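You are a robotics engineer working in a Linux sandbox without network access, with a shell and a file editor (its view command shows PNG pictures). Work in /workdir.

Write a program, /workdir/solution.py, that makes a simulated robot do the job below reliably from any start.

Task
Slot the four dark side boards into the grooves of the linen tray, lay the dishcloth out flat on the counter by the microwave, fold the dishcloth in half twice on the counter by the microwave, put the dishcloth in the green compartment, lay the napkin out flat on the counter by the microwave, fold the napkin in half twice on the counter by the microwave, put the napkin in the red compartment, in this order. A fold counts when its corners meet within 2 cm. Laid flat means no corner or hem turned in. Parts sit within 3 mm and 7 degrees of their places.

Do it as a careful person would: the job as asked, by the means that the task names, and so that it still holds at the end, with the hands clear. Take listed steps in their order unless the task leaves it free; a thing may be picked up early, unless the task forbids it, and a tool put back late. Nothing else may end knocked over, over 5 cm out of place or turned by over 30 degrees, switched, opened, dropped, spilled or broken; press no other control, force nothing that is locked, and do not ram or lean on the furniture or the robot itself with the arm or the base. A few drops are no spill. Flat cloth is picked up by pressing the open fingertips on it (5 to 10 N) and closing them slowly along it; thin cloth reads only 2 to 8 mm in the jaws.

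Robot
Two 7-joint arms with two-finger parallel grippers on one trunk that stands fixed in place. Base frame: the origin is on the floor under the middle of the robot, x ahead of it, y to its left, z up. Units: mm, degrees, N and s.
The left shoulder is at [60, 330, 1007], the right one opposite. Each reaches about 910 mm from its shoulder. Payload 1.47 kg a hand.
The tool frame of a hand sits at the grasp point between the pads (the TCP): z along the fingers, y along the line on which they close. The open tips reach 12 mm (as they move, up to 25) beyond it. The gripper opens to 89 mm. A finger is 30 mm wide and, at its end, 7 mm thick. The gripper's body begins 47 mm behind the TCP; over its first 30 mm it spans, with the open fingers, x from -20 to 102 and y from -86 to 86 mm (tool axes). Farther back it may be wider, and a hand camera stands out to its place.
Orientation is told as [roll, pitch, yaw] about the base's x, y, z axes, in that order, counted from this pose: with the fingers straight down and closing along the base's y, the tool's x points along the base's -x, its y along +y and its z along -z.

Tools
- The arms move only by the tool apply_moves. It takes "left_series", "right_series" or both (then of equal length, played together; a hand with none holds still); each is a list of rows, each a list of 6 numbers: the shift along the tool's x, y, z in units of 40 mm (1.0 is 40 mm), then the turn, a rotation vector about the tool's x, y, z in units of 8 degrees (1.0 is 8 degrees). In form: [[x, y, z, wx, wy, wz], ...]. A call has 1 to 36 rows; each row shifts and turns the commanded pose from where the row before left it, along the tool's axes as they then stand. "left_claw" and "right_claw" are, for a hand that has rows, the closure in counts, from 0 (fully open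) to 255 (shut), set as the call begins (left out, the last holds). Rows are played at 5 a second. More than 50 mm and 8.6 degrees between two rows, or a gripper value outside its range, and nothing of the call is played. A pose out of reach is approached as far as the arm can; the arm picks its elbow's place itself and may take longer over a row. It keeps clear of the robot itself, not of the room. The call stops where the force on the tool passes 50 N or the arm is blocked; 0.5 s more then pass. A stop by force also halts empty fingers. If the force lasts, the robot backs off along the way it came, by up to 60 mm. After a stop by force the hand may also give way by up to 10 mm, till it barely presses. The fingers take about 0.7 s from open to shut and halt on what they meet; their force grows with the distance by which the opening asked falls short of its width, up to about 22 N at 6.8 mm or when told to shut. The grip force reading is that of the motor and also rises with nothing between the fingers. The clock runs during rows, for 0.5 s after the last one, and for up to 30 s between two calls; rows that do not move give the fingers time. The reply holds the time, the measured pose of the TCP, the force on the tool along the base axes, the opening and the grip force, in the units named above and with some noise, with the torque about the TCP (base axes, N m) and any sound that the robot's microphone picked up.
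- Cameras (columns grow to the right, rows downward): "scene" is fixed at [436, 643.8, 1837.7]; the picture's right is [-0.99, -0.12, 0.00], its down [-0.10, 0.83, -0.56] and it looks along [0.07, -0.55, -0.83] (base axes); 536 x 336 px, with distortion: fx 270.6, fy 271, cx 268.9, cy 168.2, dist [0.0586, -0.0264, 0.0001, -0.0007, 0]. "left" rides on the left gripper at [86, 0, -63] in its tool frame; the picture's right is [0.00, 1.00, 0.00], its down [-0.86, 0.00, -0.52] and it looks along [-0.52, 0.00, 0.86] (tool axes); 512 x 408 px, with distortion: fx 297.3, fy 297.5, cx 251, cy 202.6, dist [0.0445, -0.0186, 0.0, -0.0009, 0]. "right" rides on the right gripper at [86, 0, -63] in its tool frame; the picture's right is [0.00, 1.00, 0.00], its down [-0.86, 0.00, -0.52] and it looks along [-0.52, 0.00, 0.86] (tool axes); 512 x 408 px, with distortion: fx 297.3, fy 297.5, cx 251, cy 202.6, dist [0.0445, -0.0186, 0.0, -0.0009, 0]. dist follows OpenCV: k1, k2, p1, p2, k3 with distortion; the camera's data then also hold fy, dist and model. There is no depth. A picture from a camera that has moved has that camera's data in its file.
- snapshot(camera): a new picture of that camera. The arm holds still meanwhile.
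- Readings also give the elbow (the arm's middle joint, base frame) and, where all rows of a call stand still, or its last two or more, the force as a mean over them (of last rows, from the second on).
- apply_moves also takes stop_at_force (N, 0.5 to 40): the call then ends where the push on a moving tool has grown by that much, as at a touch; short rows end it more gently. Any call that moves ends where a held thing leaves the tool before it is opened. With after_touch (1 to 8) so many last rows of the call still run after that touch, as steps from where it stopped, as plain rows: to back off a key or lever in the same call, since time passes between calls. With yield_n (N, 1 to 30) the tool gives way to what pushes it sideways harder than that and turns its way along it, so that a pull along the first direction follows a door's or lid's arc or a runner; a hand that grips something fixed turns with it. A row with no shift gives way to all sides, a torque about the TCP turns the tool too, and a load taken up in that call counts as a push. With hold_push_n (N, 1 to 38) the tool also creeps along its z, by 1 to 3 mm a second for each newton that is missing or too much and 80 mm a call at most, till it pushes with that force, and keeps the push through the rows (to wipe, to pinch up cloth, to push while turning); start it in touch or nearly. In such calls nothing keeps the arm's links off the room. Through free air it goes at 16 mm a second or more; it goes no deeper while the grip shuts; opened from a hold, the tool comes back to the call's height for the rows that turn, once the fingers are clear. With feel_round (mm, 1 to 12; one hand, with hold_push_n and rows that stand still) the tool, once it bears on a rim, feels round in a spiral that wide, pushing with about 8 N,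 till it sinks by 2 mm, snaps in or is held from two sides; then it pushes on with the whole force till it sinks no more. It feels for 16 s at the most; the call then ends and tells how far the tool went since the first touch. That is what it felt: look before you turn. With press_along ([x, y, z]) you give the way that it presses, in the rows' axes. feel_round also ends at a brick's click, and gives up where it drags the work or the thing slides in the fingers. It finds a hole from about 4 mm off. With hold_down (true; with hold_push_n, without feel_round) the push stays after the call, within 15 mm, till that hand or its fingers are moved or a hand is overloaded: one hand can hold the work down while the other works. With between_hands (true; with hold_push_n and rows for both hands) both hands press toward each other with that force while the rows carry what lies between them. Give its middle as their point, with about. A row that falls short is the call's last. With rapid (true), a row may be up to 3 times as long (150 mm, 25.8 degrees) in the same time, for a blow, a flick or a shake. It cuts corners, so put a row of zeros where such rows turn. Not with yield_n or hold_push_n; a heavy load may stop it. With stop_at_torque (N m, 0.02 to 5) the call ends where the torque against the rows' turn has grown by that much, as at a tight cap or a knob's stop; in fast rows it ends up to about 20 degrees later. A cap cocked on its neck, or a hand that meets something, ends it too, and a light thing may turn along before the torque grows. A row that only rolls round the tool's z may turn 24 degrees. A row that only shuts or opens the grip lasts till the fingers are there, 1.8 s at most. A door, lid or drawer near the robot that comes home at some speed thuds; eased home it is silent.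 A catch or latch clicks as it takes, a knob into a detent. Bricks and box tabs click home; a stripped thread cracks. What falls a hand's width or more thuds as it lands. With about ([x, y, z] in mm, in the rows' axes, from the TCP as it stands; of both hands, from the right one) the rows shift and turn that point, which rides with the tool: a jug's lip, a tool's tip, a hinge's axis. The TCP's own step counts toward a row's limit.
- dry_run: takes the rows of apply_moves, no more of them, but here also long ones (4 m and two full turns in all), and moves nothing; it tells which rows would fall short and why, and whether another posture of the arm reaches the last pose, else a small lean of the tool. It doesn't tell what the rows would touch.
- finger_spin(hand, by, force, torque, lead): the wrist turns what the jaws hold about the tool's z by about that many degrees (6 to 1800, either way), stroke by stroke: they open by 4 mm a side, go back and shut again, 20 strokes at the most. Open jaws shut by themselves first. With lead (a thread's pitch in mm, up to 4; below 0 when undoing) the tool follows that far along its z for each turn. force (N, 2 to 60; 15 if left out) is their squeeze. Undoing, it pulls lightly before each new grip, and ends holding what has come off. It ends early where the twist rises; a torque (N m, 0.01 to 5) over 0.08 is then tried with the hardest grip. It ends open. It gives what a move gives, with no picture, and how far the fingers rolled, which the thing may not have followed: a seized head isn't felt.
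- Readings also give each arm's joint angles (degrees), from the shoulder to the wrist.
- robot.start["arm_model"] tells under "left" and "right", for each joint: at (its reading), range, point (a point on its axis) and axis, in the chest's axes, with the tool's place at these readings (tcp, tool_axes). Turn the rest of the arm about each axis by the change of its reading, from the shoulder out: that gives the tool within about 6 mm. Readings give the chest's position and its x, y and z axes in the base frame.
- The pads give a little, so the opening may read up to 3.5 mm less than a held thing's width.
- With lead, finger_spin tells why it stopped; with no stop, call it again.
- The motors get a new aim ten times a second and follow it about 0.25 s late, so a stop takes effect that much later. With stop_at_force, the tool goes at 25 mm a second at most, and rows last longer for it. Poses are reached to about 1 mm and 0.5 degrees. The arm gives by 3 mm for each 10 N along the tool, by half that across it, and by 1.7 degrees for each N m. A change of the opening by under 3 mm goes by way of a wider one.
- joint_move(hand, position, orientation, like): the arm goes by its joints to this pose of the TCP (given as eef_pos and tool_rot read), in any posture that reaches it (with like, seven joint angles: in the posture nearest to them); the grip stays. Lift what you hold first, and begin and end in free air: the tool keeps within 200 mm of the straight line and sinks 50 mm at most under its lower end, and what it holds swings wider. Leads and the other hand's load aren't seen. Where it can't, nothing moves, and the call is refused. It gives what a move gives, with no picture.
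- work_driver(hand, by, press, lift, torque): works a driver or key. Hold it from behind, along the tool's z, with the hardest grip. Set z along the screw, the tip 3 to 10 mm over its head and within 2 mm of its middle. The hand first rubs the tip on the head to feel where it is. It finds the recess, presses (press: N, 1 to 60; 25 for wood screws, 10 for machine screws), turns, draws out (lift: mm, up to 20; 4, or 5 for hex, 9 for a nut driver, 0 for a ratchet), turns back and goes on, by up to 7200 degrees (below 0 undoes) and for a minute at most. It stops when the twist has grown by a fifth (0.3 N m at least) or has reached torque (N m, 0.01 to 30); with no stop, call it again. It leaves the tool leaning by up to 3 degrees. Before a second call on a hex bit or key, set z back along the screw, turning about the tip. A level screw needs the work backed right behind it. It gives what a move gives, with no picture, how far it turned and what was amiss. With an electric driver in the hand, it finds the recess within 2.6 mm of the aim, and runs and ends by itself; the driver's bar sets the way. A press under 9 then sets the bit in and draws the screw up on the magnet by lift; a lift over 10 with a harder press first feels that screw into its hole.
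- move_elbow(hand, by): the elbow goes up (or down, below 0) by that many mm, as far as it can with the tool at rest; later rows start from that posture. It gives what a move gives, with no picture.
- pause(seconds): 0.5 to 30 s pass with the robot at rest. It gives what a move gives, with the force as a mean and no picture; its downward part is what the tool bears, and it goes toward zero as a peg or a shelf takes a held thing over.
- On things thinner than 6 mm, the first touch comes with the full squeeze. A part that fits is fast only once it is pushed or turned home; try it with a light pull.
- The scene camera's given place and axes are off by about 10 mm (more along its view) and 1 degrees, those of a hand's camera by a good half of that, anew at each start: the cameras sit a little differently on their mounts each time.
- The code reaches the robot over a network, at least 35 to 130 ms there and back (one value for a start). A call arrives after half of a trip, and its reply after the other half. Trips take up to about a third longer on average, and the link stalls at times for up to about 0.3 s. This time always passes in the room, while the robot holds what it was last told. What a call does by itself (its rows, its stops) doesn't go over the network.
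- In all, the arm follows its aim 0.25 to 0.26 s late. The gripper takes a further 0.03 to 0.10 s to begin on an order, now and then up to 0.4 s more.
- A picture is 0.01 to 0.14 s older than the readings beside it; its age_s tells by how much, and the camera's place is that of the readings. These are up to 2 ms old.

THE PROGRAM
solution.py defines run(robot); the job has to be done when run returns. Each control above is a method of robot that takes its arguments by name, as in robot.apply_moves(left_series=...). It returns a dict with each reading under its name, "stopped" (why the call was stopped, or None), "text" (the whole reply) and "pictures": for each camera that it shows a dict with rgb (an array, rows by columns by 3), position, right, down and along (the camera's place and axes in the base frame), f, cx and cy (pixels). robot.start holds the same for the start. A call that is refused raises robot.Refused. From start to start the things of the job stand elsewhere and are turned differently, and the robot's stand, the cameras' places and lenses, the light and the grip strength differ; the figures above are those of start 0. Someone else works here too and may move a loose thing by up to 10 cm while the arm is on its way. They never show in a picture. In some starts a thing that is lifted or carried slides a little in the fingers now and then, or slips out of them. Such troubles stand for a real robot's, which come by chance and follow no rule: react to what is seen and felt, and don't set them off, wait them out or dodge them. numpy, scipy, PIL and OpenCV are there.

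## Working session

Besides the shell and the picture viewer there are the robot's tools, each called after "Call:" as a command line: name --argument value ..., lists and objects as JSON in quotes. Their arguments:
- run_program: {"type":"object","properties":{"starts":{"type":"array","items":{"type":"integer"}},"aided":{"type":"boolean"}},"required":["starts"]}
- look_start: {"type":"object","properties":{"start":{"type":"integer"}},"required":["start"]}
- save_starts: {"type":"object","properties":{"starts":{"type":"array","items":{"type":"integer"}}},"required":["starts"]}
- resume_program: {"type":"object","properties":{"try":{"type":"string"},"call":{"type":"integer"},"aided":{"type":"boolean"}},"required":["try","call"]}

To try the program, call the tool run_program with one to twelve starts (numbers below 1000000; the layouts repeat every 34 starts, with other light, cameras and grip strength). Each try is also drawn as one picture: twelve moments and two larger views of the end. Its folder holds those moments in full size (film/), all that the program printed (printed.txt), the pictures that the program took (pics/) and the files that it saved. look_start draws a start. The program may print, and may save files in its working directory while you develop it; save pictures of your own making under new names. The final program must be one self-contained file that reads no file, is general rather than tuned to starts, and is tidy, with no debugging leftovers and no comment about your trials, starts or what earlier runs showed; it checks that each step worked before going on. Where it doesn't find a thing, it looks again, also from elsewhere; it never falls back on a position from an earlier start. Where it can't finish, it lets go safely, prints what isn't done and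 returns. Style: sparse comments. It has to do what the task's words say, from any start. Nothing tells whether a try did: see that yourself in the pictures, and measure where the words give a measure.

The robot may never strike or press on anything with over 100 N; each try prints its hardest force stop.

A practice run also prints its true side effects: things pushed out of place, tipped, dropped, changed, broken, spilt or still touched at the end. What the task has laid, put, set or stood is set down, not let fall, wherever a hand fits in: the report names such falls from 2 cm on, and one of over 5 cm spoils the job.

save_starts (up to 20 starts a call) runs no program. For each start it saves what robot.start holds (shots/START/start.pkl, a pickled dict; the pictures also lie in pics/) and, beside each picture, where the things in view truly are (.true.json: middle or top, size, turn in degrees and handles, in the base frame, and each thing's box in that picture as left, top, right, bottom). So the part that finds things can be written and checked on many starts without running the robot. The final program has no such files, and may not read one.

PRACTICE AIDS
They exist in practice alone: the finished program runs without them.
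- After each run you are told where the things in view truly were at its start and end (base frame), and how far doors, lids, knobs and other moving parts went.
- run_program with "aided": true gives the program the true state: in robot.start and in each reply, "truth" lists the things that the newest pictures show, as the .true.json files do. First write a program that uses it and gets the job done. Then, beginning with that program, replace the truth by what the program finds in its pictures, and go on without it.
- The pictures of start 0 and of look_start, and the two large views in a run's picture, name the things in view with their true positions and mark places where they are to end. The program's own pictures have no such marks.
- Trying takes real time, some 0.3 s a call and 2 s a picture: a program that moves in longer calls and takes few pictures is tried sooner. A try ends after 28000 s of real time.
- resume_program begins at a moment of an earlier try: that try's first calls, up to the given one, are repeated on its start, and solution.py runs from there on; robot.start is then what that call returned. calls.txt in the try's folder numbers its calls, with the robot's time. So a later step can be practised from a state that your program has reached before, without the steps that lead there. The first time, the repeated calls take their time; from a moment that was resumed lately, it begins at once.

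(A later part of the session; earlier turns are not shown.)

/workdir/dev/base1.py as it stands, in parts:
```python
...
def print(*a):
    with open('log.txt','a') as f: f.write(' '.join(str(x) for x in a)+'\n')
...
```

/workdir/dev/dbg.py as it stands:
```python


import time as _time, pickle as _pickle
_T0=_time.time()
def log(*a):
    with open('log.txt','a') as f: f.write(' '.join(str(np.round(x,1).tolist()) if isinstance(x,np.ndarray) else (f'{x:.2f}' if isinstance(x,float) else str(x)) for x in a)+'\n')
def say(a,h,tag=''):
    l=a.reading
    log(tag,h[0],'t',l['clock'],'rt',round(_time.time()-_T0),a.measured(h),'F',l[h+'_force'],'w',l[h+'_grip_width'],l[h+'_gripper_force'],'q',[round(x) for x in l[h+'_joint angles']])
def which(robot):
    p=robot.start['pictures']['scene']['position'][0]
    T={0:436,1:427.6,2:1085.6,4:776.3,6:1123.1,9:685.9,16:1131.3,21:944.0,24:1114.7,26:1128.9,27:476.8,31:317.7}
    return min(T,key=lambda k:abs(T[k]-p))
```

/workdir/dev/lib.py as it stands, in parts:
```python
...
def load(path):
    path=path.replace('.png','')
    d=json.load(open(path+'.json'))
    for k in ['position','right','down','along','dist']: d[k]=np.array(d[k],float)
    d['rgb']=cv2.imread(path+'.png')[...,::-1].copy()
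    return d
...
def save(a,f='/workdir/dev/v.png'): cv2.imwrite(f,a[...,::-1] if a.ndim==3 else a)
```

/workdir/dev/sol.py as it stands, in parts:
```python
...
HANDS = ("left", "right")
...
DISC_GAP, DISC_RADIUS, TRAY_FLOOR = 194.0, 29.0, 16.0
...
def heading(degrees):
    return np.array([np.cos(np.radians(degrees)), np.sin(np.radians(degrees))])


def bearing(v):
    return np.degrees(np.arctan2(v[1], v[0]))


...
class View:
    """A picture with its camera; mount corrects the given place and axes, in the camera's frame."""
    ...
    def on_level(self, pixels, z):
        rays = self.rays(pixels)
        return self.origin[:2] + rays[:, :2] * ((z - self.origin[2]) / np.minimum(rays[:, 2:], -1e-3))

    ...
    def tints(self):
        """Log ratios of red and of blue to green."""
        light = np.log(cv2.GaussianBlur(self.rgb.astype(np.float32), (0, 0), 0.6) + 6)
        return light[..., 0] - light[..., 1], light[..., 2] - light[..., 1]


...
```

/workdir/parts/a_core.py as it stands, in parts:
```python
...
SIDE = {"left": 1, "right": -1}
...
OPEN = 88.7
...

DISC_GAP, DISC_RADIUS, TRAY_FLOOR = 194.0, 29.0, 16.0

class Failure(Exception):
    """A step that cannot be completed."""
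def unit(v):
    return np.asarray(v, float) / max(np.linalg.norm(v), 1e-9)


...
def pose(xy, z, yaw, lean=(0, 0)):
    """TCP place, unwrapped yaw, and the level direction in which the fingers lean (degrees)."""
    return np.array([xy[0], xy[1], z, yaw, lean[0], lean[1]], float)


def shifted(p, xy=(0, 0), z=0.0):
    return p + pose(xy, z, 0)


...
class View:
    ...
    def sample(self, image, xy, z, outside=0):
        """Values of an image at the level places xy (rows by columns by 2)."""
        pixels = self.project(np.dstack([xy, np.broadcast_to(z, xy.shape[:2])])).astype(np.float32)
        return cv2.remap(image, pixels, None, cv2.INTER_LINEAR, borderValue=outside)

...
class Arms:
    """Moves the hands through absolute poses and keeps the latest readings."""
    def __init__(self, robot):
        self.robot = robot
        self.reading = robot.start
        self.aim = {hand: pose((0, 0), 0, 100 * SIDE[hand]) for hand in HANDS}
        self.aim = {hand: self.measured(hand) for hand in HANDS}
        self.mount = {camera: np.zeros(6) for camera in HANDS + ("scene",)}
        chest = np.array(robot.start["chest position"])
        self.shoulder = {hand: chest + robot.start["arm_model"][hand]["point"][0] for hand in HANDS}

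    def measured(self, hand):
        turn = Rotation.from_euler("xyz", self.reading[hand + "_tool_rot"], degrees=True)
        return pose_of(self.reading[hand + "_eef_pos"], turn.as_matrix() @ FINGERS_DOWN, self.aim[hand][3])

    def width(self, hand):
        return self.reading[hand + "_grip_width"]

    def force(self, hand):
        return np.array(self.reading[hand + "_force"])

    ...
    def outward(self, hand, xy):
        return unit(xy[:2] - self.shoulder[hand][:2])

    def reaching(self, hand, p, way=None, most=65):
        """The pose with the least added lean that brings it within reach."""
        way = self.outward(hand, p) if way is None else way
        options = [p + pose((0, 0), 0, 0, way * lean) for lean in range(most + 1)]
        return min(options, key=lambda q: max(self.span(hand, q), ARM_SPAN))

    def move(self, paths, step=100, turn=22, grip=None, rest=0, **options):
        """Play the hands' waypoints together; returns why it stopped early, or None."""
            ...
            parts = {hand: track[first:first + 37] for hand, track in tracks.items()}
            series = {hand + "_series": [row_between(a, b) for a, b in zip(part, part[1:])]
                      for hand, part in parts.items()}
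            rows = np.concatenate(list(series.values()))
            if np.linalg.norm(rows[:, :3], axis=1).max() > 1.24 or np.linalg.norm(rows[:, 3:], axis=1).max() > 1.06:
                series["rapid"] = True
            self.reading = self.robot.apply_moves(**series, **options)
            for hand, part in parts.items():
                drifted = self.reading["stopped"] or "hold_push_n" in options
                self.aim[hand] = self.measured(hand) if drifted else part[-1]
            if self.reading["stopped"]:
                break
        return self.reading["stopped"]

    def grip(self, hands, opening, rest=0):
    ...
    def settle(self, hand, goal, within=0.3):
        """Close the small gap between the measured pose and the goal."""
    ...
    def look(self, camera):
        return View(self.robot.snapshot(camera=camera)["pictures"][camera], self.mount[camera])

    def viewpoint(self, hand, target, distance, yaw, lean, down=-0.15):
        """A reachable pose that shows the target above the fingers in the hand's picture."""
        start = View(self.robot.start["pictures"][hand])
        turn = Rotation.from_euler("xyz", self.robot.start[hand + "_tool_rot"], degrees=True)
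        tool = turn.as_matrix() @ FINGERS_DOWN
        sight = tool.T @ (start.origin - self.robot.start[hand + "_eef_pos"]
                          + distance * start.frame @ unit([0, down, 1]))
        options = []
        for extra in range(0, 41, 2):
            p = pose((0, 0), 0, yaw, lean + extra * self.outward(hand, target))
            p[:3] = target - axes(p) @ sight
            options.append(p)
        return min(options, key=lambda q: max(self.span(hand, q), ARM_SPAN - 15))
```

View /workdir/dev/v.png

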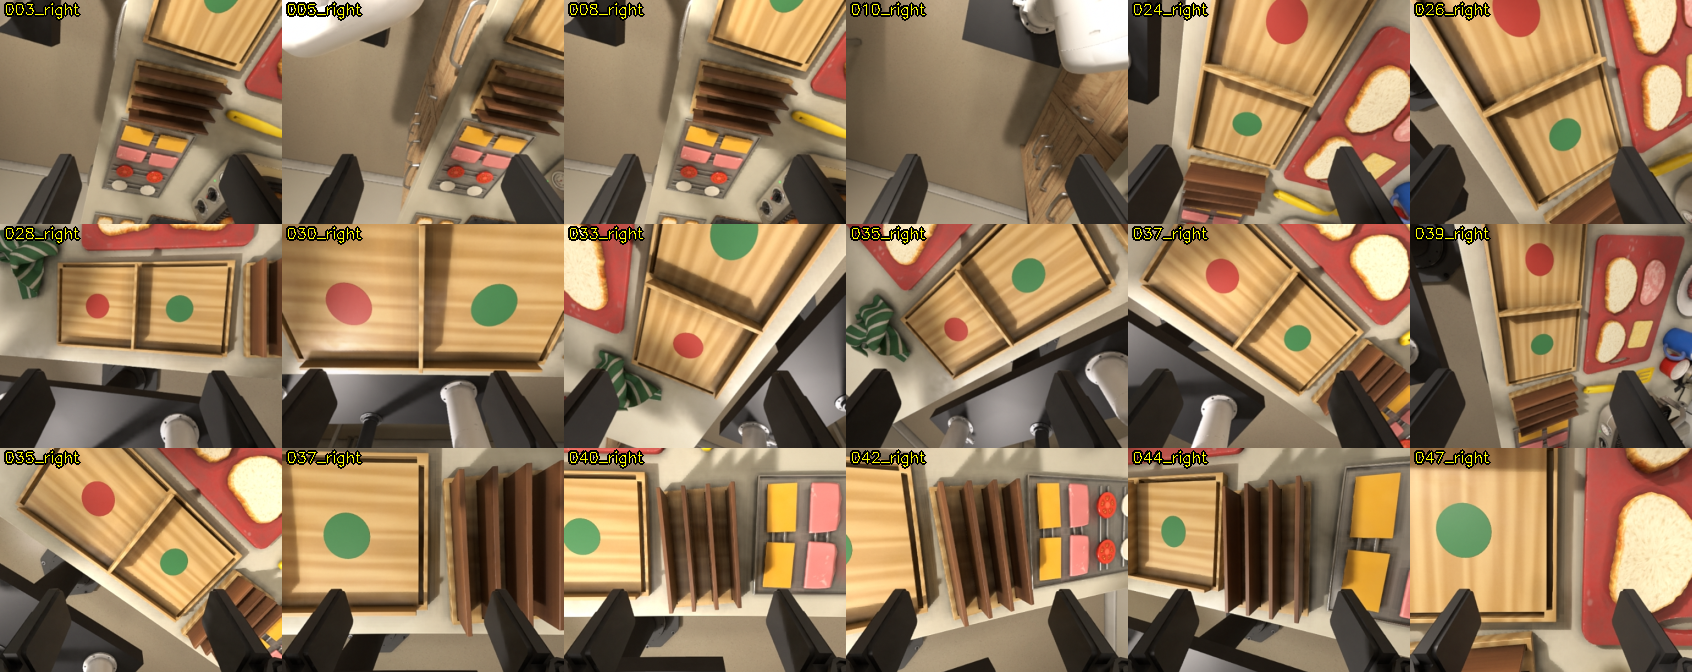

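```bash
cd /workdir; cat > parts/b_tray.py <<'E'


def sharp_edge(view, points, normals, reach):
    """Slide pixels along their normals to where the colour is halfway between its two sides."""
    offsets = np.linspace(-reach, reach, 21)
    taps = (points[:, None] + offsets[:, None] * normals[:, None]).astype(np.float32)
    profile = cv2.remap(view.rgb.astype(np.float32), taps, None, cv2.INTER_LINEAR)
    inner, outer = profile[:, :2].mean(1, keepdims=True), profile[:, -2:].mean(1, keepdims=True)
    share = ((profile - inner) * (outer - inner)).sum(2) / (((outer - inner) ** 2).sum(2) + 1e-6)
    beyond = np.clip(2 * share - 0.5, 0, 1).sum(1)
    return points + normals * ((len(offsets) / 2 - beyond) * (offsets[1] - offsets[0]))[:, None]


def disc_outlines(view):
    """Outlines of the round green and red marks that lie on light wood."""
    red, blue = view.tints()
    wood = (red > 0.05) & (red < 0.55) & (blue < -0.18)
    found = {"green": [], "red": []}
    for colour, level in (("green", -0.12 - red), ("red", red - 0.66), ("red", red - 0.42)):
        fine = cv2.resize(level, None, fx=3, fy=3, interpolation=cv2.INTER_LINEAR) > 0
        for contour in cv2.findContours(fine.astype(np.uint8), cv2.RETR_LIST, cv2.CHAIN_APPROX_NONE)[0]:
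            if len(contour) < 40:
                continue
            outline = (contour[:, 0] - 1) / 3.0
            centre, size, angle = cv2.fitEllipse(outline.astype(np.float32))
            if not min(size) > max(3, 0.3 * max(size)):
                continue
            frame = np.array([heading(angle), heading(angle + 90)])
            roundness = np.abs(np.linalg.norm(2 * (outline - centre) @ frame.T / size, axis=1) - 1).max()
            spokes = heading(np.arange(0, 360, 10)).T * size / 2 @ frame
            ring = np.rint(centre + spokes * (1.05 + 7 / min(size))).astype(int)
            inside = (ring >= 0).all() and (ring < red.shape[::-1]).all()
            if roundness < 0.02 + 3 / min(size) and inside and wood[ring[:, 1], ring[:, 0]].mean() > 0.7:
                normals = spokes / np.linalg.norm(spokes, axis=1, keepdims=True)
                found[colour].append(sharp_edge(view, centre + spokes, normals, min(4, min(size) / 3)))
    return found


def locate_marks(view):
    """Rough places of the two marks from one picture, by their known size and spacing."""
    found = disc_outlines(view)
    for outlines in itertools.product(found["green"], found["red"]):
        rims = [view.on_level(outline, view.origin[2] - 1) - view.origin[:2] for outline in outlines]
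        circles = [cv2.minEnclosingCircle((1000 * rim).astype(np.float32)) for rim in rims]
        centres = np.array([centre for centre, _ in circles]) / 1000
        drop = DISC_GAP / np.linalg.norm(centres[1] - centres[0])
        if all(abs(radius / 1000 * drop / DISC_RADIUS - 1) < 0.25 for _, radius in circles):
            return view.origin + drop * np.c_[centres, [-1, -1]]
    return None


class Tray:
    """The tray's frame: midway between the marks, y toward the red one, z on its floor."""

    def __init__(self, x, y, z, yaw):
        self.xy, self.z, self.yaw = np.array([x, y]), z, yaw

    @classmethod
    def from_marks(cls, marks):
        return cls(*marks.mean(0), bearing(marks[1] - marks[0]) - 90)

    def place(self, x, y):
        return self.xy + x * heading(self.yaw) + y * heading(self.yaw + 90)

    def mark(self, colour):
        return self.place(0, DISC_GAP / 2 * (1 if colour == "red" else -1))

    def sightings(self, view, within=45):
        """The marks that the picture shows about where they are expected."""
        seen = {}
        for colour, outlines in disc_outlines(view).items():
            for outline in outlines:
                rim = view.on_level(outline, self.z)
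                radius = np.linalg.norm(rim - rim.mean(0), axis=1).mean()
                if np.linalg.norm(rim.mean(0) - self.mark(colour)) < within and abs(radius - DISC_RADIUS) < 8:
                    seen[colour] = (view.picture, colour, outline)
        return list(seen.values())


def fit_tray(sightings, tray, mount, free_mount):
    """Fit the tray, and with free_mount the camera's mount and the tray's height, to the marks' outlines."""
    def unpack(v):
        return Tray(v[0], v[1], v[5] if free_mount else tray.z, v[2]), (v[6:] if free_mount else mount)

    def misfit(v):
        guess, seat = unpack(v)
        errors = [seat * [0.1, 0.1, 0.1, 1, 1, 1]]
        for picture, colour, outline in sightings:
            rim = View(picture, seat).on_level(outline, guess.z)
            errors.append(np.linalg.norm(rim - guess.mark(colour), axis=1) - v[3 + (colour == "red")])
        return np.concatenate(errors)

    first = [*tray.xy, tray.yaw, DISC_RADIUS, DISC_RADIUS] + ([tray.z, *mount] if free_mount else [])
    fit = least_squares(misfit, first)
    return (*unpack(fit.x), np.sqrt(np.mean(fit.fun[6:] ** 2)))
E
cat parts/[abc]_*.py dev/dbg.py > dev/sol.py; cd dev; python3 - <<'E'
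from sol import *
from lib import load
import glob,pickle
for s in (10,13,28,22,0):
    st=pickle.load(open(f'../shots/{s}/start.pkl','rb')); print(s,st['right_joint angles'],st['left_joint angles'])
for s,T in [(3,(555,-95)),(14,(455,-195)),(33,(505,-45))]:
  for h in HANDS:
    tray=Tray(*T,926,0); S=[]
    for f in sorted(glob.glob(f'../runs/007_start{s}/pics/*{h}.png')):
        S+=tray.sightings(View(load(f)))
    t,m,e=fit_tray(S,tray,np.zeros(6),True)
    print(s,h,len(S),t.xy.round(2),round(t.z,2),round(t.yaw,2),m.round(2),round(e,3))
    o=[]
    for p,c,ol in S:
        rim=View(p,m).on_level(ol,t.z)
        f=least_squares(lambda v:np.linalg.norm(rim-v[:2],axis=1)-v[2],[*t.mark(c),29])
        o.append('%s(%.1f %.1f r%.1f e%.2f)'%(c[0],*(f.x[:2]-t.mark(c)),f.x[2],f.fun.std()))
    if s==3: print('   ',' '.join(o))
E
```

```text
10 [-46.2, -10.3, -0.9, 90.7, -0.2, 99.5, 132.9] [49.1, -13.4, -12.2, 89.1, -2.9, 104.0, -143.5]
13 [-34.2, -11.4, -11.0, 93.7, -2.2, 97.5, 134.7] [52.9, -17.9, -15.9, 94.0, -4.9, 103.2, -143.3]
28 [-34.4, -10.2, -10.8, 89.9, -1.9, 100.1, 134.6] [54.7, -21.6, -17.2, 103.6, -6.3, 97.1, -142.1]
22 [92.5, -41.3, -48.8, 100.8, -31.2, 106.7, -137.9] [52.9, -20.4, -16.1, 97.4, -5.7, 102.2, -143.5]
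0 [65.9, -29.8, -24.5, 101.2, -12.4, 105.9, -139.2] [45.6, -10.4, -10.2, 79.4, -2.0, 110.8, -145.2]
3 left 14 [553.34 -95.53] 926.56 0.02 [  4.4    0.16 -12.84   0.24   0.18   0.27] 0.199
    r(-0.0 0.1 r29.9 e0.31) g(-0.2 0.1 r29.9 e0.08) r(-0.2 -0.1 r30.0 e0.17) r(0.2 0.1 r30.0 e0.11) g(0.1 0.1 r29.9 e0.12) r(0.0 0.1 r30.0 e0.18) g(0.1 -0.1 r30.0 e0.09) r(0.1 -0.0 r30.0 e0.10) g(-0.1 -0.3 r30.0 e0.15) r(-0.0 -0.2 r29.9 e0.07) g(-0.1 0.0 r29.9 e0.15) r(-0.0 0.1 r30.0 e0.12) g(0.2 0.1 r29.9 e0.11) r(0.1 0.1 r30.0 e0.13)
3 right 17 [554.39 -96.01] 925.39 -0.05 [ 0.01  5.91  1.78  0.35  0.37 -0.04] 0.178
    g(-0.2 -0.0 r29.7 e0.11) r(-0.1 0.1 r29.9 e0.26) g(0.1 -0.1 r29.9 e0.12) r(0.1 -0.0 r29.9 e0.09) g(0.2 0.2 r29.9 e0.09) g(-0.2 -0.0 r29.8 e0.08) r(-0.2 0.1 r29.9 e0.19) g(-0.0 -0.0 r30.0 e0.06) r(-0.0 0.1 r30.0 e0.11) r(0.1 -0.2 r29.9 e0.14) g(0.0 0.1 r29.9 e0.07) r(0.1 0.1 r29.9 e0.17) g(-0.0 -0.1 r29.8 e0.11) r(-0.1 -0.2 r29.9 e0.13) g(0.2 0.1 r29.9 e0.07) g(0.0 -0.0 r29.9 e0.09) g(-0.0 0.0 r30.0 e0.08)
14 left 16 [ 454.71 -194.73] 926.14 -0.02 [ 2.97 -0.54 -4.94 -0.25 -0.08  0.16] 0.192
14 right 15 [ 453.74 -194.55] 926.21 -0.17 [ 6.050e+00  3.960e+00  1.166e+01 -4.600e-01  1.000e-02 -4.600e-01] 0.177
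33 left 15 [504.22 -45.31] 925.82 -0.01 [ 1.    2.57  1.77 -0.29  0.26  0.11] 0.2
33 right 18 [504.64 -44.4 ] 925.81 -0.03 [ 1.64 -0.32 12.02  0.06  0.37 -0.59] 0.201
```

```bash
cd /workdir; sed -i 's/194.0, 29.0, 16.0/194.0, 30.0, 16.0/' parts/a_core.py; cat parts/[abc]_*.py dev/dbg.py > dev/sol.py; cd dev; python3 - <<'E'
from sol import *
from lib import load,save
import glob,pickle
s=3;h='right'
tray=Tray(555,-95,926,0); S=[]
fs=sorted(glob.glob(f'../runs/007_start{s}/pics/*{h}.png'))
for f in fs: S+=tray.sightings(View(load(f)))
t,m,e=fit_tray(S,tray,np.zeros(6),True)
def orth(f,x0,x1,y0,y1,z,res=0.25):
    v=View(load(f'../runs/007_start3/pics/{f}_right'),m)
    X,Y=np.meshgrid(np.arange(x0,x1,res),np.arange(y0,y1,res),indexing='ij')
    xy=t.xy+X[...,None]*heading(t.yaw)+Y[...,None]*heading(t.yaw+90)
    o=v.sample(v.rgb,xy,z).copy()
    for x in range(x0,x1,10): r=int((x-x0)/res); o[r,::8]=(0,0,255); cv2.putText(o,str(x),(0,r-1),0,0.35,(0,0,255),1)
    for y in range(y0,y1,10): c=int((y-y0)/res); o[::8,c]=(0,0,255); cv2.putText(o,str(y),(c+1,10),0,0.35,(0,0,255),1)
    return o
z=t.z-0.3
a=[orth('037',70,120,-220,-170,z,.125),orth('037',-110,-60,-220,-170,z,.125),orth('047',70,120,-220,-170,z,.125),orth('047',70,120,-50,0,z,.125)]
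b=[orth(k,-130,90,-380,-200,969,.4) for k in ('040','042','044')]
B=np.hstack(b);A=np.hstack(a)
save(np.vstack([A,np.pad(B,((0,0),(0,A.shape[1]-B.shape[1]),(0,0)))]))
E
```

```text
(no output)
```

View /workdir/dev/v.png

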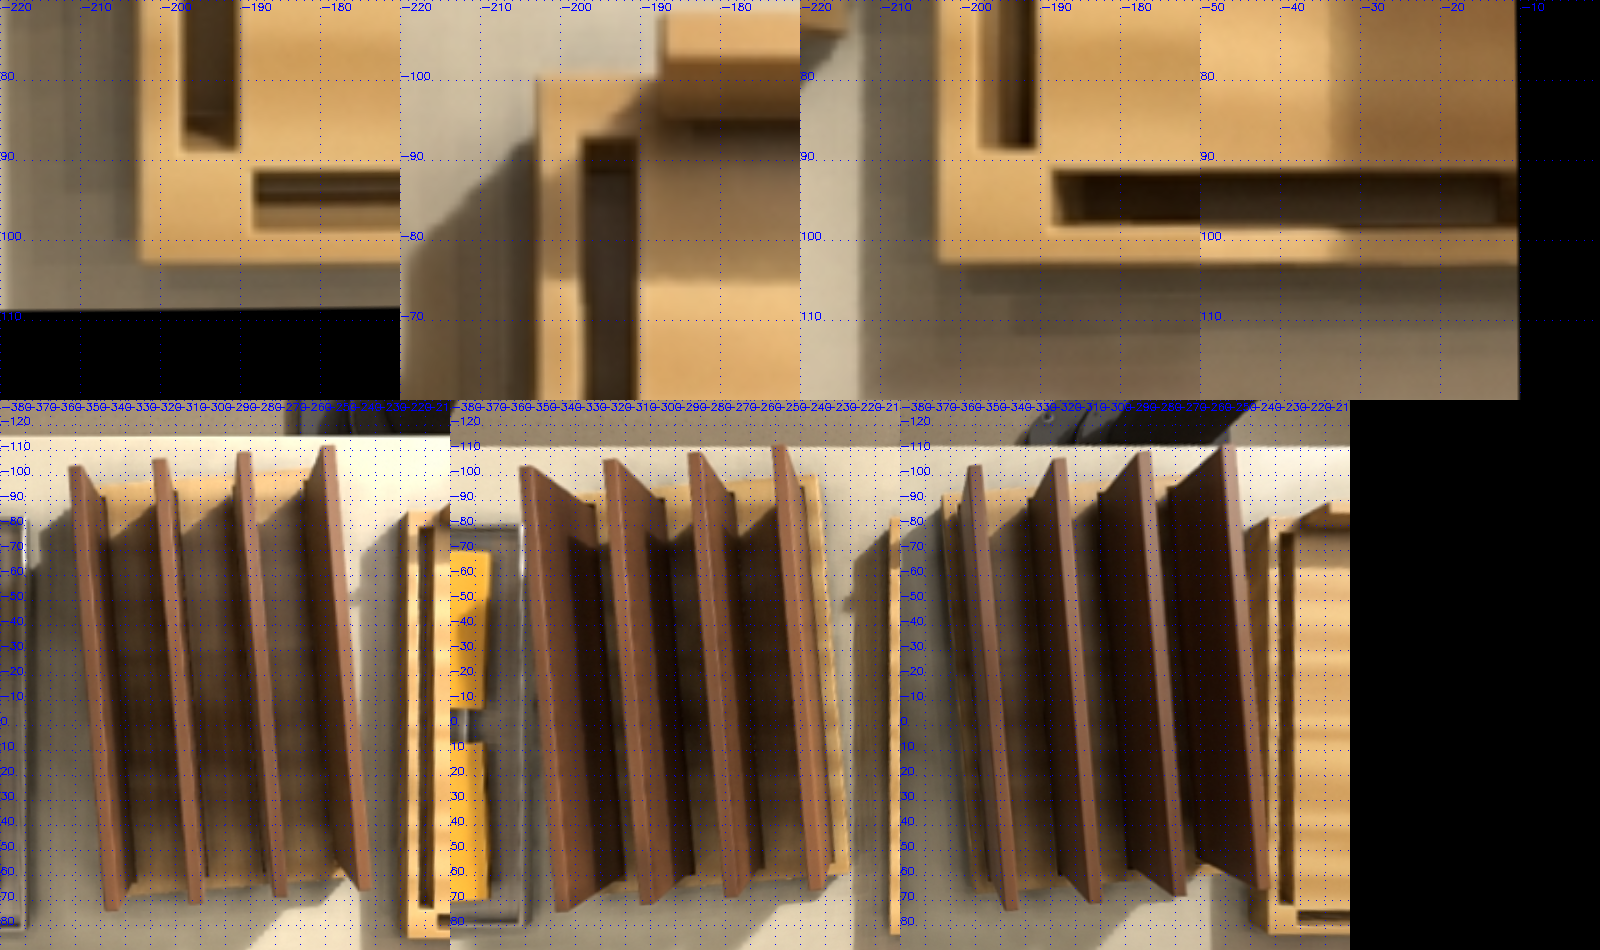

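```bash
cd /workdir; python3 - <<'E'
s=open('parts/a_core.py').read()
s=s.replace('''        self.aim = {hand: pose((0, 0), 0, 100 * SIDE[hand]) for hand in HANDS}
        self.aim = {hand: self.measured(hand) for hand in HANDS}
        self.mount = {camera: np.zeros(6) for camera in HANDS + ("scene",)}
        chest = np.array(robot.start["chest position"])
        self.shoulder = {hand: chest + robot.start["arm_model"][hand]["point"][0] for hand in HANDS}
''','''        self.mount = {hand: np.zeros(6) for hand in HANDS}
        chest = np.array(robot.start["chest position"])
        self.shoulder = {hand: chest + robot.start["arm_model"][hand]["point"][0] for hand in HANDS}
        self.aim = {}
        for hand in HANDS:
            wound = SIDE[hand] * (robot.start[hand + "_joint angles"][6] + 180)
            self.aim[hand] = pose((0, 0), 0, bearing(self.outward(hand, robot.start[hand + "_eef_pos"])) + wound)
            self.aim[hand] = self.measured(hand)
''')
s=s.replace('''                drifted = self.reading["stopped"] or "hold_push_n" in options
''','''                short = np.linalg.norm(self.measured(hand) - part[-1]) > 4 + 0.5 * np.linalg.norm(self.force(hand))
                drifted = short or self.reading["stopped"] or "hold_push_n" in options
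                if short and not self.reading["stopped"] and "hold_push_n" not in options: say(self, hand, "SHORT %s" % part[-1].round().tolist())  #D
''')
s=s.replace('''            if self.reading["stopped"]:
                break
''','''            if self.reading["stopped"]:
                if "as was asked" not in self.reading["stopped"]: log("STOP", self.reading["clock"], self.reading["stopped"])  #D
                break
''')
s=s.replace("def viewpoint(self, hand, target, distance, yaw, lean, down=-0.15):","def viewpoint(self, hand, target, distance, yaw, lean, right=0.0, down=-0.15):")
s=s.replace("unit([0, down, 1])","unit([right, down, 1])")
s=s.replace('''194.0, 30.0, 16.0
''','''194.0, 30.0, 16.0
BOARD_LENGTH, BOARD_THICK, BOARD_HEIGHT, BOARD_TOP = 180.0, 6.0, 54.0, 59.0
GROOVES = [(95, 98, 90), (95, -98, 90), (-2, 194, 0), (-2, -194, 0)]
''')
open('parts/a_core.py','w').write(s)
E
cat > parts/c_boardsee.py <<'E'


def level_grid(centre, yaw, along, across):
    """Level places, rows running along the heading yaw and columns to its left."""
    return centre + along[:, None, None] * heading(yaw) + across[None, :, None] * heading(yaw + 90)


def dark_wood(view):
    red, blue = view.tints()
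    return (red > 0.25) & (red < 0.85) & (red + 0.55 * blue > 0.12) & (blue < -0.08)


def standing_boards(views, centre, z):
    """Top edges of boards: narrow brown stripes that all the views put at the same place at height z."""
    span = np.arange(-260.0, 260.0)
    tops = [(view, view.rgb[..., 0] * dark_wood(view).astype(np.float32)) for view in views]
    shade = np.min([view.sample(top, level_grid(centre, 0, span, span), z) for view, top in tops], axis=0)
    hits = []
    for yaw in np.arange(-90, 90, 1.0):
        taps = (level_grid(-span[0], yaw, span, span)[..., ::-1]).astype(np.float32)
        turned = cv2.blur(cv2.remap(shade, taps, None, cv2.INTER_LINEAR), (3, 1))
        flank = np.maximum(np.roll(turned, 6, 1), np.roll(turned, -6, 1))
        score = cv2.blur(np.clip((turned - flank) / (0.4 * turned + 12), 0, 1), (5, int(BOARD_LENGTH) - 1))
        peaks = np.argwhere((score > 0.45) & (score == cv2.dilate(score, np.ones((61, 15)))))
        hits += [(score[i, j], centre + span[i] * heading(yaw) + span[j] * heading(yaw + 90), yaw) for i, j in peaks]
    boards = []
    for score, middle, yaw in sorted(hits, key=lambda hit: -hit[0]):
        if all(abs((middle - other) @ heading(turn + 90)) > 10 or np.linalg.norm(middle - other) > 120
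               for other, turn in boards):
            boards.append((middle, yaw))
            log("  board", float(score), middle, yaw)  #D
    return boards


def board_close_up(view, middle, yaw, z):
    """Refine a top edge from the half that lies under the camera; None if it isn't there."""
    across, light = np.arange(-12, 12.1, 0.25), np.log(view.rgb.astype(np.float32) + 20)
    half = int(BOARD_THICK / 2 / 0.25)
    stations, offsets = np.array([20.0, 45.0, 70.0]), []
    brown = dark_wood(view).astype(np.float32)
    for station in stations:
        grid = level_grid(middle, yaw, station + np.arange(-12, 12, 0.5), across)
        slope = ndimage.gaussian_filter1d(view.sample(light, grid, z).mean(0), 1.5, axis=0, order=1)
        edge = np.sqrt(np.linalg.norm(slope, axis=1))
        share = ndimage.uniform_filter1d(view.sample(brown, grid, z).mean(0), 2 * half - 6)
        offsets.append(across[np.argmax(np.roll(edge, half) * np.roll(edge, -half) * share * (np.abs(across) < 9))])
    slope, offset = np.polyfit(stations, offsets, 1)
    if np.abs(slope * stations + offset - offsets).max() > 0.8:
        return None
    middle, yaw = middle + offset * heading(yaw + 90), yaw + np.degrees(slope)
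    along = BOARD_LENGTH / 2 + np.arange(-70, 10, 0.25)
    grid = level_grid(middle, yaw, along, np.arange(-2, 2.1, 0.5))
    edge = np.linalg.norm(ndimage.gaussian_filter1d(
        view.sample(view.rgb.astype(np.float32), grid, z).mean(1), 2, axis=0, order=1), axis=1)
    share = view.sample(brown, grid, z).mean(1)
    end = np.argmax(edge * (np.abs(along - BOARD_LENGTH / 2) < 8))
    if share[:end].mean() < 0.8 or edge[end] < 2.5:
        return None
    return middle + (along[end] - BOARD_LENGTH / 2) * heading(yaw), yaw
E
rm parts/c_survey.py; cat > parts/f_survey.py <<'E'


class Workplace:
    """The arms, and what has been measured of the tray and the counter."""

    def __init__(self, robot):
        self.arms = Arms(robot)
        self.tray = None
        self.counter = None

    def rest_pose(self, hand):
        shoulder = self.arms.shoulder[hand]
        return pose(shoulder[:2] + [400, 30 * SIDE[hand]], shoulder[2] + 170, 180 * SIDE[hand])

    def survey(self):
        """Find the tray, and calibrate each hand's camera on its marks."""
        arms = self.arms
        for camera in ("scene", "left", "right"):
            marks = locate_marks(View(arms.robot.start["pictures"][camera]))
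            if marks is not None:
                self.tray = Tray.from_marks(marks)
        arms.move({hand: self.rest_pose(hand) for hand in HANDS})
        if self.tray is None:
            self.tray = Tray.from_marks(self.search_tray("right"))
        self.calibrate("left")
        arms.move({"left": self.rest_pose("left")})
        self.calibrate("right")
        self.counter = self.tray.z - TRAY_FLOOR

    def search_tray(self, hand):
        arms = self.arms
        for x, y in itertools.product((450, 520), (180, 300, 60)):
            place = arms.shoulder[hand] + [x, -y * SIDE[hand], 260]
            arms.move({hand: arms.reaching(hand, pose(place, place[2], 180 * SIDE[hand], (20, 0)))})
            marks = locate_marks(arms.look(hand))
            if marks is not None:
                return marks
        raise Failure("the linen tray was not found")

    def calibrate(self, hand):
        arms = self.arms
        stations = [(400, 180, 30, 0.0, -0.2), (330, 100, 15, 0.0, 0.05), (330, 150, 10, 0.3, -0.2),
                    (200, 180, 25, 0.0, -0.05), (320, 200, 0, -0.3, -0.25), (330, 255, 15, 0.0, 0.05)]
        for _ in range(3):
            sightings = []
            for distance, yaw, lean, right, down in stations:
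                middle = np.r_[self.tray.xy, self.tray.z]
                lean = lean * arms.outward(hand, middle)
                arms.move({hand: arms.viewpoint(hand, middle, distance, yaw * SIDE[hand], lean, right, down)}, rest=1)
                sightings += self.tray.sightings(arms.look(hand))
            if len(sightings) >= 8:
                tray, mount, misfit = fit_tray(sightings, self.tray, np.zeros(6), True)
                log("calib", hand, len(sightings), tray.xy, tray.z, tray.yaw, mount, misfit)  #D
                if misfit < 0.5:
                    self.tray, arms.mount[hand] = tray, mount
                    return
            self.tray = Tray.from_marks(self.search_tray(hand))
        raise Failure("the %s camera could not be calibrated" % hand)

    def relocate_tray(self, hand):
        arms = self.arms
        for shift in (40, -40, 0):
            tray = Tray.from_marks(self.search_tray(hand))
            tray.z = self.tray.z
            target = np.r_[tray.place(0, shift), tray.z]
            arms.move({hand: arms.viewpoint(hand, target, 280, 180 * SIDE[hand] + tray.yaw, (20, 0))}, rest=1)
            sightings = tray.sightings(arms.look(hand))
            if len(sightings) == 2:
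                self.tray = fit_tray(sightings, tray, arms.mount[hand], False)[0]
                return
        raise Failure("the linen tray was lost")

    def tray_offset(self, view):
        """How far the marks in this picture lie from where they are expected; None if unseen."""
        gaps = []
        for _, colour, outline in self.tray.sightings(view):
            rim = view.on_level(outline, self.tray.z) - self.tray.mark(colour)
            gaps.append(np.linalg.lstsq(np.c_[2 * rim, np.ones(len(rim))], (rim ** 2).sum(1), rcond=None)[0][:2])
        return np.mean(gaps, axis=0) if gaps else None
E
cat > parts/g_boards.py <<'E'


class Joiner:
    """Moves the side boards from the rack into the tray's grooves with the right hand."""

    HAND = "right"
    LEAN, ABOVE_EDGE, CARRY = 15.0, 4.0, 72.0

    def __init__(self, place):
        self.place, self.arms = place, place.arms
        self.top = place.counter + BOARD_TOP
        self.waiting = []

    def holding_pose(self, middle, yaw, rise=0.0):
        return pose(middle - 4 * heading(yaw), self.top + self.ABOVE_EDGE + rise, yaw - 180, self.LEAN * heading(yaw))

    def find_boards(self):
        tray = self.place.tray
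        for x, y in ((0, -290), (90, -330), (0, -420), (140, -150)):
            centre, views = tray.place(x, y), []
            for lean in (-10, 10):
                self.arms.move({self.HAND: self.arms.viewpoint(self.HAND, np.r_[centre, self.top], 310, -180, (25, lean))},
                               grip=OPEN, rest=1)
                views.append(self.arms.look(self.HAND))
            boards = [(middle, yaw) for middle, yaw in standing_boards(views, centre, self.top)
                      if min(np.linalg.norm(middle - tray.place(x, y)) for x, y, _ in GROOVES) > 15]
            if boards:
                return sorted(boards, key=lambda board: np.linalg.norm(board[0] - tray.xy))
        raise Failure("no side board was found")

    def fetch(self):
        arms, hand = self.arms, self.HAND
        for _ in range(5):
            self.waiting = self.waiting or self.find_boards()
            board = self.waiting.pop(0)
            arms.move({hand: [self.holding_pose(*board, self.CARRY), self.holding_pose(*board, 38)]}, grip=22, rest=1)
            rough = board  #D
            board = board_close_up(arms.look(hand), *board, self.top)
            log("closeup", None if board is None else np.r_[board[0] - rough[0], board[1] - rough[1]])  #D
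            if board is not None:
                arms.move({hand: self.holding_pose(*board, 30)})
                if not arms.move({hand: self.holding_pose(*board)}, step=5, stop_at_force=5):
                    arms.settle(hand, self.holding_pose(*board))
                    arms.grip([hand], 0)
                    say(arms, hand, "gripped %s" % (arms.measured(hand) - self.holding_pose(*board)).round(1))  #D
                    if 2 < arms.width(hand) < 8:
                        slip = (self.holding_pose(*board) - arms.measured(hand))[:2] @ heading(board[1])
                        arms.move({hand: [self.holding_pose(*board, 16), self.holding_pose(*board, self.CARRY)]}, step=[6, 30])
                        return slip
                    arms.grip([hand], 22)
            arms.move({hand: shifted(arms.aim[hand], z=60)}, step=30)
            self.waiting = []
        raise Failure("a side board could not be picked up")

    def insert(self, groove, slip):
        arms, hand, tray = self.arms, self.HAND, self.place.tray
        yaw = tray.yaw + groove[2]
        middle = tray.place(*groove[:2]) - slip * heading(yaw)
        arms.move({hand: self.holding_pose(middle, yaw, self.CARRY)}, step=45, turn=14, rest=1)
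        offset = self.place.tray_offset(arms.look(hand))
        log("offset", offset)  #D
        middle = middle + offset
        arms.move({hand: self.holding_pose(middle, yaw, 17)}, step=25)
        arms.settle(hand, self.holding_pose(middle, yaw, 15))
        say(arms, hand, "over %s" % (arms.measured(hand) - self.holding_pose(middle, yaw)).round(1))  #D
        arms.move({hand: self.holding_pose(middle, yaw, -6)}, step=2, stop_at_force=3)
        say(arms, hand, "down %s" % (arms.measured(hand) - self.holding_pose(middle, yaw)).round(1))  #D
        if arms.measured(hand)[2] > self.holding_pose(middle, yaw, 4)[2]:
            arms.move({hand: arms.aim[hand]}, rest=2, hold_push_n=10, feel_round=4)
            say(arms, hand, "felt %s" % (arms.measured(hand) - self.holding_pose(middle, yaw)).round(1))  #D
            log([l for l in arms.reading["text"].split("\n") if not l.startswith(("left", "right_", "chest", "clock"))])  #D
        arms.grip([hand], 22)
        arms.move({hand: shifted(arms.aim[hand], z=40)}, step=20, rest=1)
        seen = board_close_up(arms.look(hand), tray.place(*groove[:2]), yaw, self.top)
        log("seated", None if seen is None else np.r_[seen[0] - tray.place(*groove[:2]), seen[1] - yaw])  #D

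    def build(self):
        for groove in GROOVES:
            self.insert(groove, self.fetch())
E
cat > dev/mk.sh <<'E'
#!/bin/bash
# mk.sh tailfile
cd /workdir; cat parts/[a-y]_*.py dev/dbg.py > dev/sol.py; cat dev/sol.py "$1" > solution.py; python3 -m py_compile solution.py
E
chmod +x dev/mk.sh; cat > dev/t_boards.py <<'E'
def run(robot):
    w=Workplace(robot); a=w.arms; w.survey(); say(a,'right')
    _pickle.dump((a.mount,vars(w.tray)),open('cal.pkl','wb'))
    Joiner(w).build()
    T=w.tray
    a.move({'right':a.viewpoint('right',np.r_[T.place(0,-60),T.z],400,-180,(25,0))}); 
    for t in robot.snapshot(camera='right').get('truth',[]):
        if t['name'] in('side board','linen tray'): log(t['name'],t['centre'],t['yaw'],t['tilt'])
    a.move({'right':w.rest_pose('right')})
    for xy,d in (((130,420),450),((130,330),330),((230,520),330)):
        a.move({'left':a.viewpoint('left',np.r_[T.place(*xy),910],d,180,(25,0))},rest=1); a.look('left'); say(a,'left')
E
dev/mk.sh dev/t_boards.py
```

```text
(no output)
```

Call:
run_program --starts '[3,13,14,33]' --aided true

```text
start 3: the program crashed; ended at 16 s after 25 calls; force stops 0; side effects: none; picture: runs/008_start3/film.png
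truly, at the start (base frame, mm): side board middle [530.0, -336.0, 942.0], turned 5.0 degrees; side board middle [533.0, -370.0, 942.0], turned 5.0 degrees; side board middle [536.0, -404.0, 942.0], turned 5.0 degrees; side board middle [539.0, -438.0, 942.0], turned 5.0 degrees; dishcloth middle [681.0, 200.0, 929.0], its own corners [[641.0, 293.0, 929.0], [749.0, 229.0, 911.0], [743.0, 196.0, 920.0], [566.0, 221.0, 911.0]], 26% lying open; counter by the microwave top [680.0, 300.0, 910.0], turned -90.0 degrees; green compartment top [552.0, -192.0, 926.0], turned -90.0 degrees; napkin middle [825.0, 443.0, 933.0], its own corners [[836.0, 419.0, 911.0], [801.0, 338.0, 913.0], [846.0, 374.0, 911.0], [826.0, 527.0, 911.0]], 20% lying open; red compartment top [552.0, 2.0, 926.0], turned -90.0 degrees; linen tray middle [555.0, -95.0, 933.0], turned -90.0 degrees; slotted rack middle [535.0, -387.0, 918.0], turned -85.0 degrees
truly, at the end (base frame, mm): side board middle [530.0, -336.0, 942.0], turned 5.0 degrees; side board middle [533.0, -370.0, 942.0], turned 5.0 degrees; side board middle [536.0, -404.0, 942.0], turned 5.0 degrees; side board middle [539.0, -438.0, 942.0], turned 5.0 degrees; dishcloth middle [681.0, 200.0, 929.0], its own corners [[641.0, 293.0, 929.0], [749.0, 229.0, 911.0], [743.0, 196.0, 920.0], [566.0, 221.0, 911.0]], 26% lying open; counter by the microwave top [680.0, 300.0, 910.0], turned -90.0 degrees; green compartment top [552.0, -192.0, 926.0], turned -90.0 degrees; napkin middle [825.0, 443.0, 933.0], its own corners [[836.0, 419.0, 911.0], [801.0, 338.0, 913.0], [846.0, 374.0, 911.0], [826.0, 527.0, 911.0]], 20% lying open; red compartment top [552.0, 2.0, 926.0], turned -90.0 degrees; slotted rack middle [535.0, -387.0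, 918.0], turned -85.0 degrees; cheddar strip middle [507.0, -522.0, 920.0], turned -2.0 degrees; cheddar strip middle [603.0, -522.0, 920.0], turned 2.0 degrees; ham strip middle [507.0, -594.0, 921.0], turned -2.0 degrees; ham strip middle [603.0, -594.0, 921.0], turned 2.0 degrees; linen tray middle [555.0, -95.0, 933.0], turned -90.0 degrees; filling tray middle [555.0, -630.0, 914.0], turned -90.0 degrees
Traceback (most recent call last):
  File "solution.py", line 546, in run
    w=Workplace(robot); a=w.arms; w.survey(); say(a,'right')
                                  ~~~~~~~~^^
  File "solution.py", line 398, in survey
    self.calibrate("left")
    ~~~~~~~~~~~~~~^^^^^^^^
  File "solution.py", line 430, in calibrate
    self.tray = Tray.from_marks(self.search_tray(hand))
                                ~~~~~~~~~~~~~~~~^^^^^^
  File "solution.py", line 411, in search_tray
    raise Failure("the linen tray was not found")
<run_path>.Failure: the linen tray was not found

start 13: the program crashed; ended at 16 s after 25 calls; force stops 0; side effects: none; picture: runs/008_start13/film.png
truly, at the start (base frame, mm): side board middle [499.0, -389.0, 942.0], turned 4.0 degrees; side board middle [501.0, -423.0, 942.0], turned 4.0 degrees; side board middle [503.0, -457.0, 942.0], turned 4.0 degrees; side board middle [505.0, -490.0, 942.0], turned 4.0 degrees; dishcloth middle [631.0, 150.0, 929.0], its own corners [[591.0, 243.0, 929.0], [699.0, 179.0, 911.0], [693.0, 146.0, 920.0], [516.0, 171.0, 911.0]], 26% lying open; counter by the microwave top [630.0, 250.0, 910.0], turned -90.0 degrees; green compartment top [502.0, -242.0, 926.0], turned -90.0 degrees; napkin middle [775.0, 393.0, 933.0], its own corners [[786.0, 369.0, 911.0], [751.0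, 288.0, 913.0], [796.0, 324.0, 911.0], [776.0, 477.0, 911.0]], 20% lying open; red compartment top [502.0, -48.0, 926.0], turned -90.0 degrees; ham strip middle [457.0, -644.0, 921.0], turned -2.0 degrees; cheddar strip middle [457.0, -572.0, 920.0], turned -2.0 degrees; tomato slice middle [457.0, -716.0, 921.0], turned -2.0 degrees; filling tray middle [505.0, -680.0, 914.0], turned -90.0 degrees; mozzarella slice middle [457.0, -788.0, 921.0], turned -2.0 degrees; ham strip middle [553.0, -644.0, 921.0], turned 2.0 degrees; cheddar strip middle [553.0, -572.0, 920.0], turned 2.0 degrees
truly, at the end (base frame, mm): side board middle [499.0, -389.0, 942.0], turned 4.0 degrees; side board middle [501.0, -423.0, 942.0], turned 4.0 degrees; side board middle [503.0, -457.0, 942.0], turned 4.0 degrees; side board middle [505.0, -490.0, 942.0], turned 4.0 degrees; dishcloth middle [631.0, 150.0, 929.0], its own corners [[591.0, 243.0, 929.0], [699.0, 179.0, 911.0], [693.0, 146.0, 920.0], [516.0, 171.0, 911.0]], 26% lying open; counter by the microwave top [630.0, 250.0, 910.0], turned -90.0 degrees; green compartment top [502.0, -242.0, 926.0], turned -90.0 degrees; napkin middle [775.0, 393.0, 933.0], its own corners [[786.0, 369.0, 911.0], [751.0, 288.0, 913.0], [796.0, 324.0, 911.0], [776.0, 477.0, 911.0]], 20% lying open; red compartment top [502.0, -48.0, 926.0], turned -90.0 degrees; slotted rack middle [502.0, -440.0, 918.0], turned -86.0 degrees; cheddar strip middle [457.0, -572.0, 920.0], turned -2.0 degrees; linen tray middle [505.0, -145.0, 933.0], turned -90.0 degrees; cheddar strip middle [553.0, -572.0, 920.0], turned 2.0 degrees; bread slice middle [712.0, -269.0, 928.0]; ham strip middle [457.0, -644.0, 921.0], turned -2.0 degrees; high heat spatula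 middle [800.0, -455.0, 926.0], turned 177.0 degrees
Traceback (most recent call last):
  File "solution.py", line 546, in run
    w=Workplace(robot); a=w.arms; w.survey(); say(a,'right')
                                  ~~~~~~~~^^
  File "solution.py", line 398, in survey
    self.calibrate("left")
    ~~~~~~~~~~~~~~^^^^^^^^
  File "solution.py", line 430, in calibrate
    self.tray = Tray.from_marks(self.search_tray(hand))
                                ~~~~~~~~~~~~~~~~^^^^^^
  File "solution.py", line 411, in search_tray
    raise Failure("the linen tray was not found")
<run_path>.Failure: the linen tray was not found

start 14: the program crashed; ended at 17 s after 25 calls; force stops 0; side effects: none; picture: runs/008_start14/film.png
truly, at the start (base frame, mm): side board middle [454.0, -439.0, 942.0], turned 5.0 degrees; side board middle [457.0, -473.0, 942.0], turned 5.0 degrees; side board middle [460.0, -507.0, 942.0], turned 5.0 degrees; side board middle [463.0, -540.0, 942.0], turned 5.0 degrees; dishcloth middle [581.0, 100.0, 929.0], its own corners [[541.0, 193.0, 929.0], [648.0, 129.0, 911.0], [643.0, 96.0, 920.0], [466.0, 121.0, 911.0]], 26% lying open; counter by the microwave top [580.0, 200.0, 910.0], turned -90.0 degrees; green compartment top [452.0, -292.0, 926.0], turned -90.0 degrees; napkin middle [725.0, 343.0, 933.0], its own corners [[736.0, 319.0, 911.0], [701.0, 238.0, 913.0], [746.0, 274.0, 911.0], [726.0, 427.0, 911.0]], 20% lying open; red compartment top [452.0, -98.0, 926.0], turned -90.0 degrees; linen tray middle [455.0, -195.0, 933.0], turned -90.0 degrees; slotted rack middle [458.0, -490.0, 918.0], turned -85.0 degrees; bread slice middle [660.0, -163.0, 928.0]; bread slice middle [662.0, -319.0, 928.0]
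truly, at the end (base frame, mm): side board middle [454.0, -439.0, 942.0], turned 5.0 degrees; side board middle [457.0, -473.0, 942.0], turned 5.0 degrees; side board middle [460.0, -507.0, 942.0], turned 5.0 degrees; side board middle [463.0, -540.0, 942.0], turned 5.0 degrees; dishcloth middle [581.0, 100.0, 929.0], its own corners [[541.0, 193.0, 929.0], [648.0, 129.0, 911.0], [643.0, 96.0, 920.0], [466.0, 121.0, 911.0]], 26% lying open; counter by the microwave top [580.0, 200.0, 910.0], turned -90.0 degrees; green compartment top [452.0, -292.0, 926.0], turned -90.0 degrees; napkin middle [725.0, 343.0, 933.0], its own corners [[736.0, 319.0, 911.0], [701.0, 238.0, 913.0], [746.0, 274.0, 911.0], [726.0, 427.0, 911.0]], 20% lying open; red compartment top [452.0, -98.0, 926.0], turned -90.0 degrees; slotted rack middle [458.0, -490.0, 918.0], turned -85.0 degrees; linen tray middle [455.0, -195.0, 933.0], turned -90.0 degrees; bread slice middle [662.0, -319.0, 928.0]; cheddar strip middle [503.0, -622.0, 920.0], turned 2.0 degrees; cheddar strip middle [407.0, -622.0, 920.0], turned -2.0 degrees; bread slice middle [660.0, -163.0, 928.0]; high heat spatula middle [750.0, -505.0, 926.0], turned 177.0 degrees
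Traceback (most recent call last):
  File "solution.py", line 546, in run
    w=Workplace(robot); a=w.arms; w.survey(); say(a,'right')
                                  ~~~~~~~~^^
  File "solution.py", line 398, in survey
    self.calibrate("left")
    ~~~~~~~~~~~~~~^^^^^^^^
  File "solution.py", line 430, in calibrate
    self.tray = Tray.from_marks(self.search_tray(hand))
                                ~~~~~~~~~~~~~~~~^^^^^^
  File "solution.py", line 411, in search_tray
    raise Failure("the linen tray was not found")
<run_path>.Failure: the linen tray was not found

start 33: the program crashed; ended at 16 s after 25 calls; force stops 0; side effects: none; picture: runs/008_start33/film.png
truly, at the start (base frame, mm): side board middle [516.0, -280.0, 942.0], turned 2.0 degrees; side board middle [517.0, -314.0, 942.0], turned 2.0 degrees; side board middle [518.0, -348.0, 942.0], turned 2.0 degrees; side board middle [520.0, -382.0, 942.0], turned 2.0 degrees; dishcloth middle [631.0, 250.0, 929.0], its own corners [[591.0, 343.0, 929.0], [698.0, 279.0, 911.0], [693.0, 246.0, 920.0], [516.0, 271.0, 911.0]], 26% lying open; counter by the microwave top [630.0, 350.0, 910.0], turned -90.0 degrees; green compartment top [502.0, -142.0, 926.0], turned -90.0 degrees; napkin middle [775.0, 493.0, 933.0], its own corners [[786.0, 469.0, 911.0], [751.0, 388.0, 913.0], [796.0, 424.0, 911.0], [776.0, 577.0, 911.0]], 20% lying open; red compartment top [502.0, 52.0, 926.0], turned -90.0 degrees; linen tray middle [505.0, -45.0, 933.0], turned -90.0 degrees
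truly, at the end (base frame, mm): side board middle [516.0, -280.0, 942.0], turned 2.0 degrees; side board middle [517.0, -314.0, 942.0], turned 2.0 degrees; side board middle [518.0, -348.0, 942.0], turned 2.0 degrees; side board middle [520.0, -382.0, 942.0], turned 2.0 degrees; dishcloth middle [631.0, 250.0, 929.0], its own corners [[591.0, 343.0, 929.0], [698.0, 279.0, 911.0], [693.0, 246.0, 920.0], [516.0, 271.0, 911.0]], 26% lying open; counter by the microwave top [630.0, 350.0, 910.0], turned -90.0 degrees; green compartment top [502.0, -142.0, 926.0], turned -90.0 degrees; napkin middle [775.0, 493.0, 933.0], its own corners [[786.0, 469.0, 911.0], [751.0, 388.0, 913.0], [796.0, 424.0, 911.0], [776.0, 577.0, 911.0]], 20% lying open; red compartment top [502.0, 52.0, 926.0], turned -90.0 degrees; slotted rack middle [518.0, -331.0, 918.0], turned -88.0 degrees; cheddar strip middle [457.0, -472.0, 920.0], turned -2.0 degrees; cheddar strip middle [553.0, -472.0, 920.0], turned 2.0 degrees; ham strip middle [457.0, -544.0, 921.0], turned -2.0 degrees; ham strip middle [553.0, -544.0, 921.0], turned 2.0 degrees; filling tray middle [505.0, -580.0, 914.0], turned -90.0 degrees; linen tray middle [505.0, -45.0, 933.0], turned -90.0 degrees
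Traceback (most recent call last):
  File "solution.py", line 546, in run
    w=Workplace(robot); a=w.arms; w.survey(); say(a,'right')
                                  ~~~~~~~~^^
  File "solution.py", line 398, in survey
    self.calibrate("left")
    ~~~~~~~~~~~~~~^^^^^^^^
  File "solution.py", line 430, in calibrate
    self.tray = Tray.from_marks(self.search_tray(hand))
                                ~~~~~~~~~~~~~~~~^^^^^^
  File "solution.py", line 411, in search_tray
    raise Failure("the linen tray was not found")
<run_path>.Failure: the linen tray was not found
```

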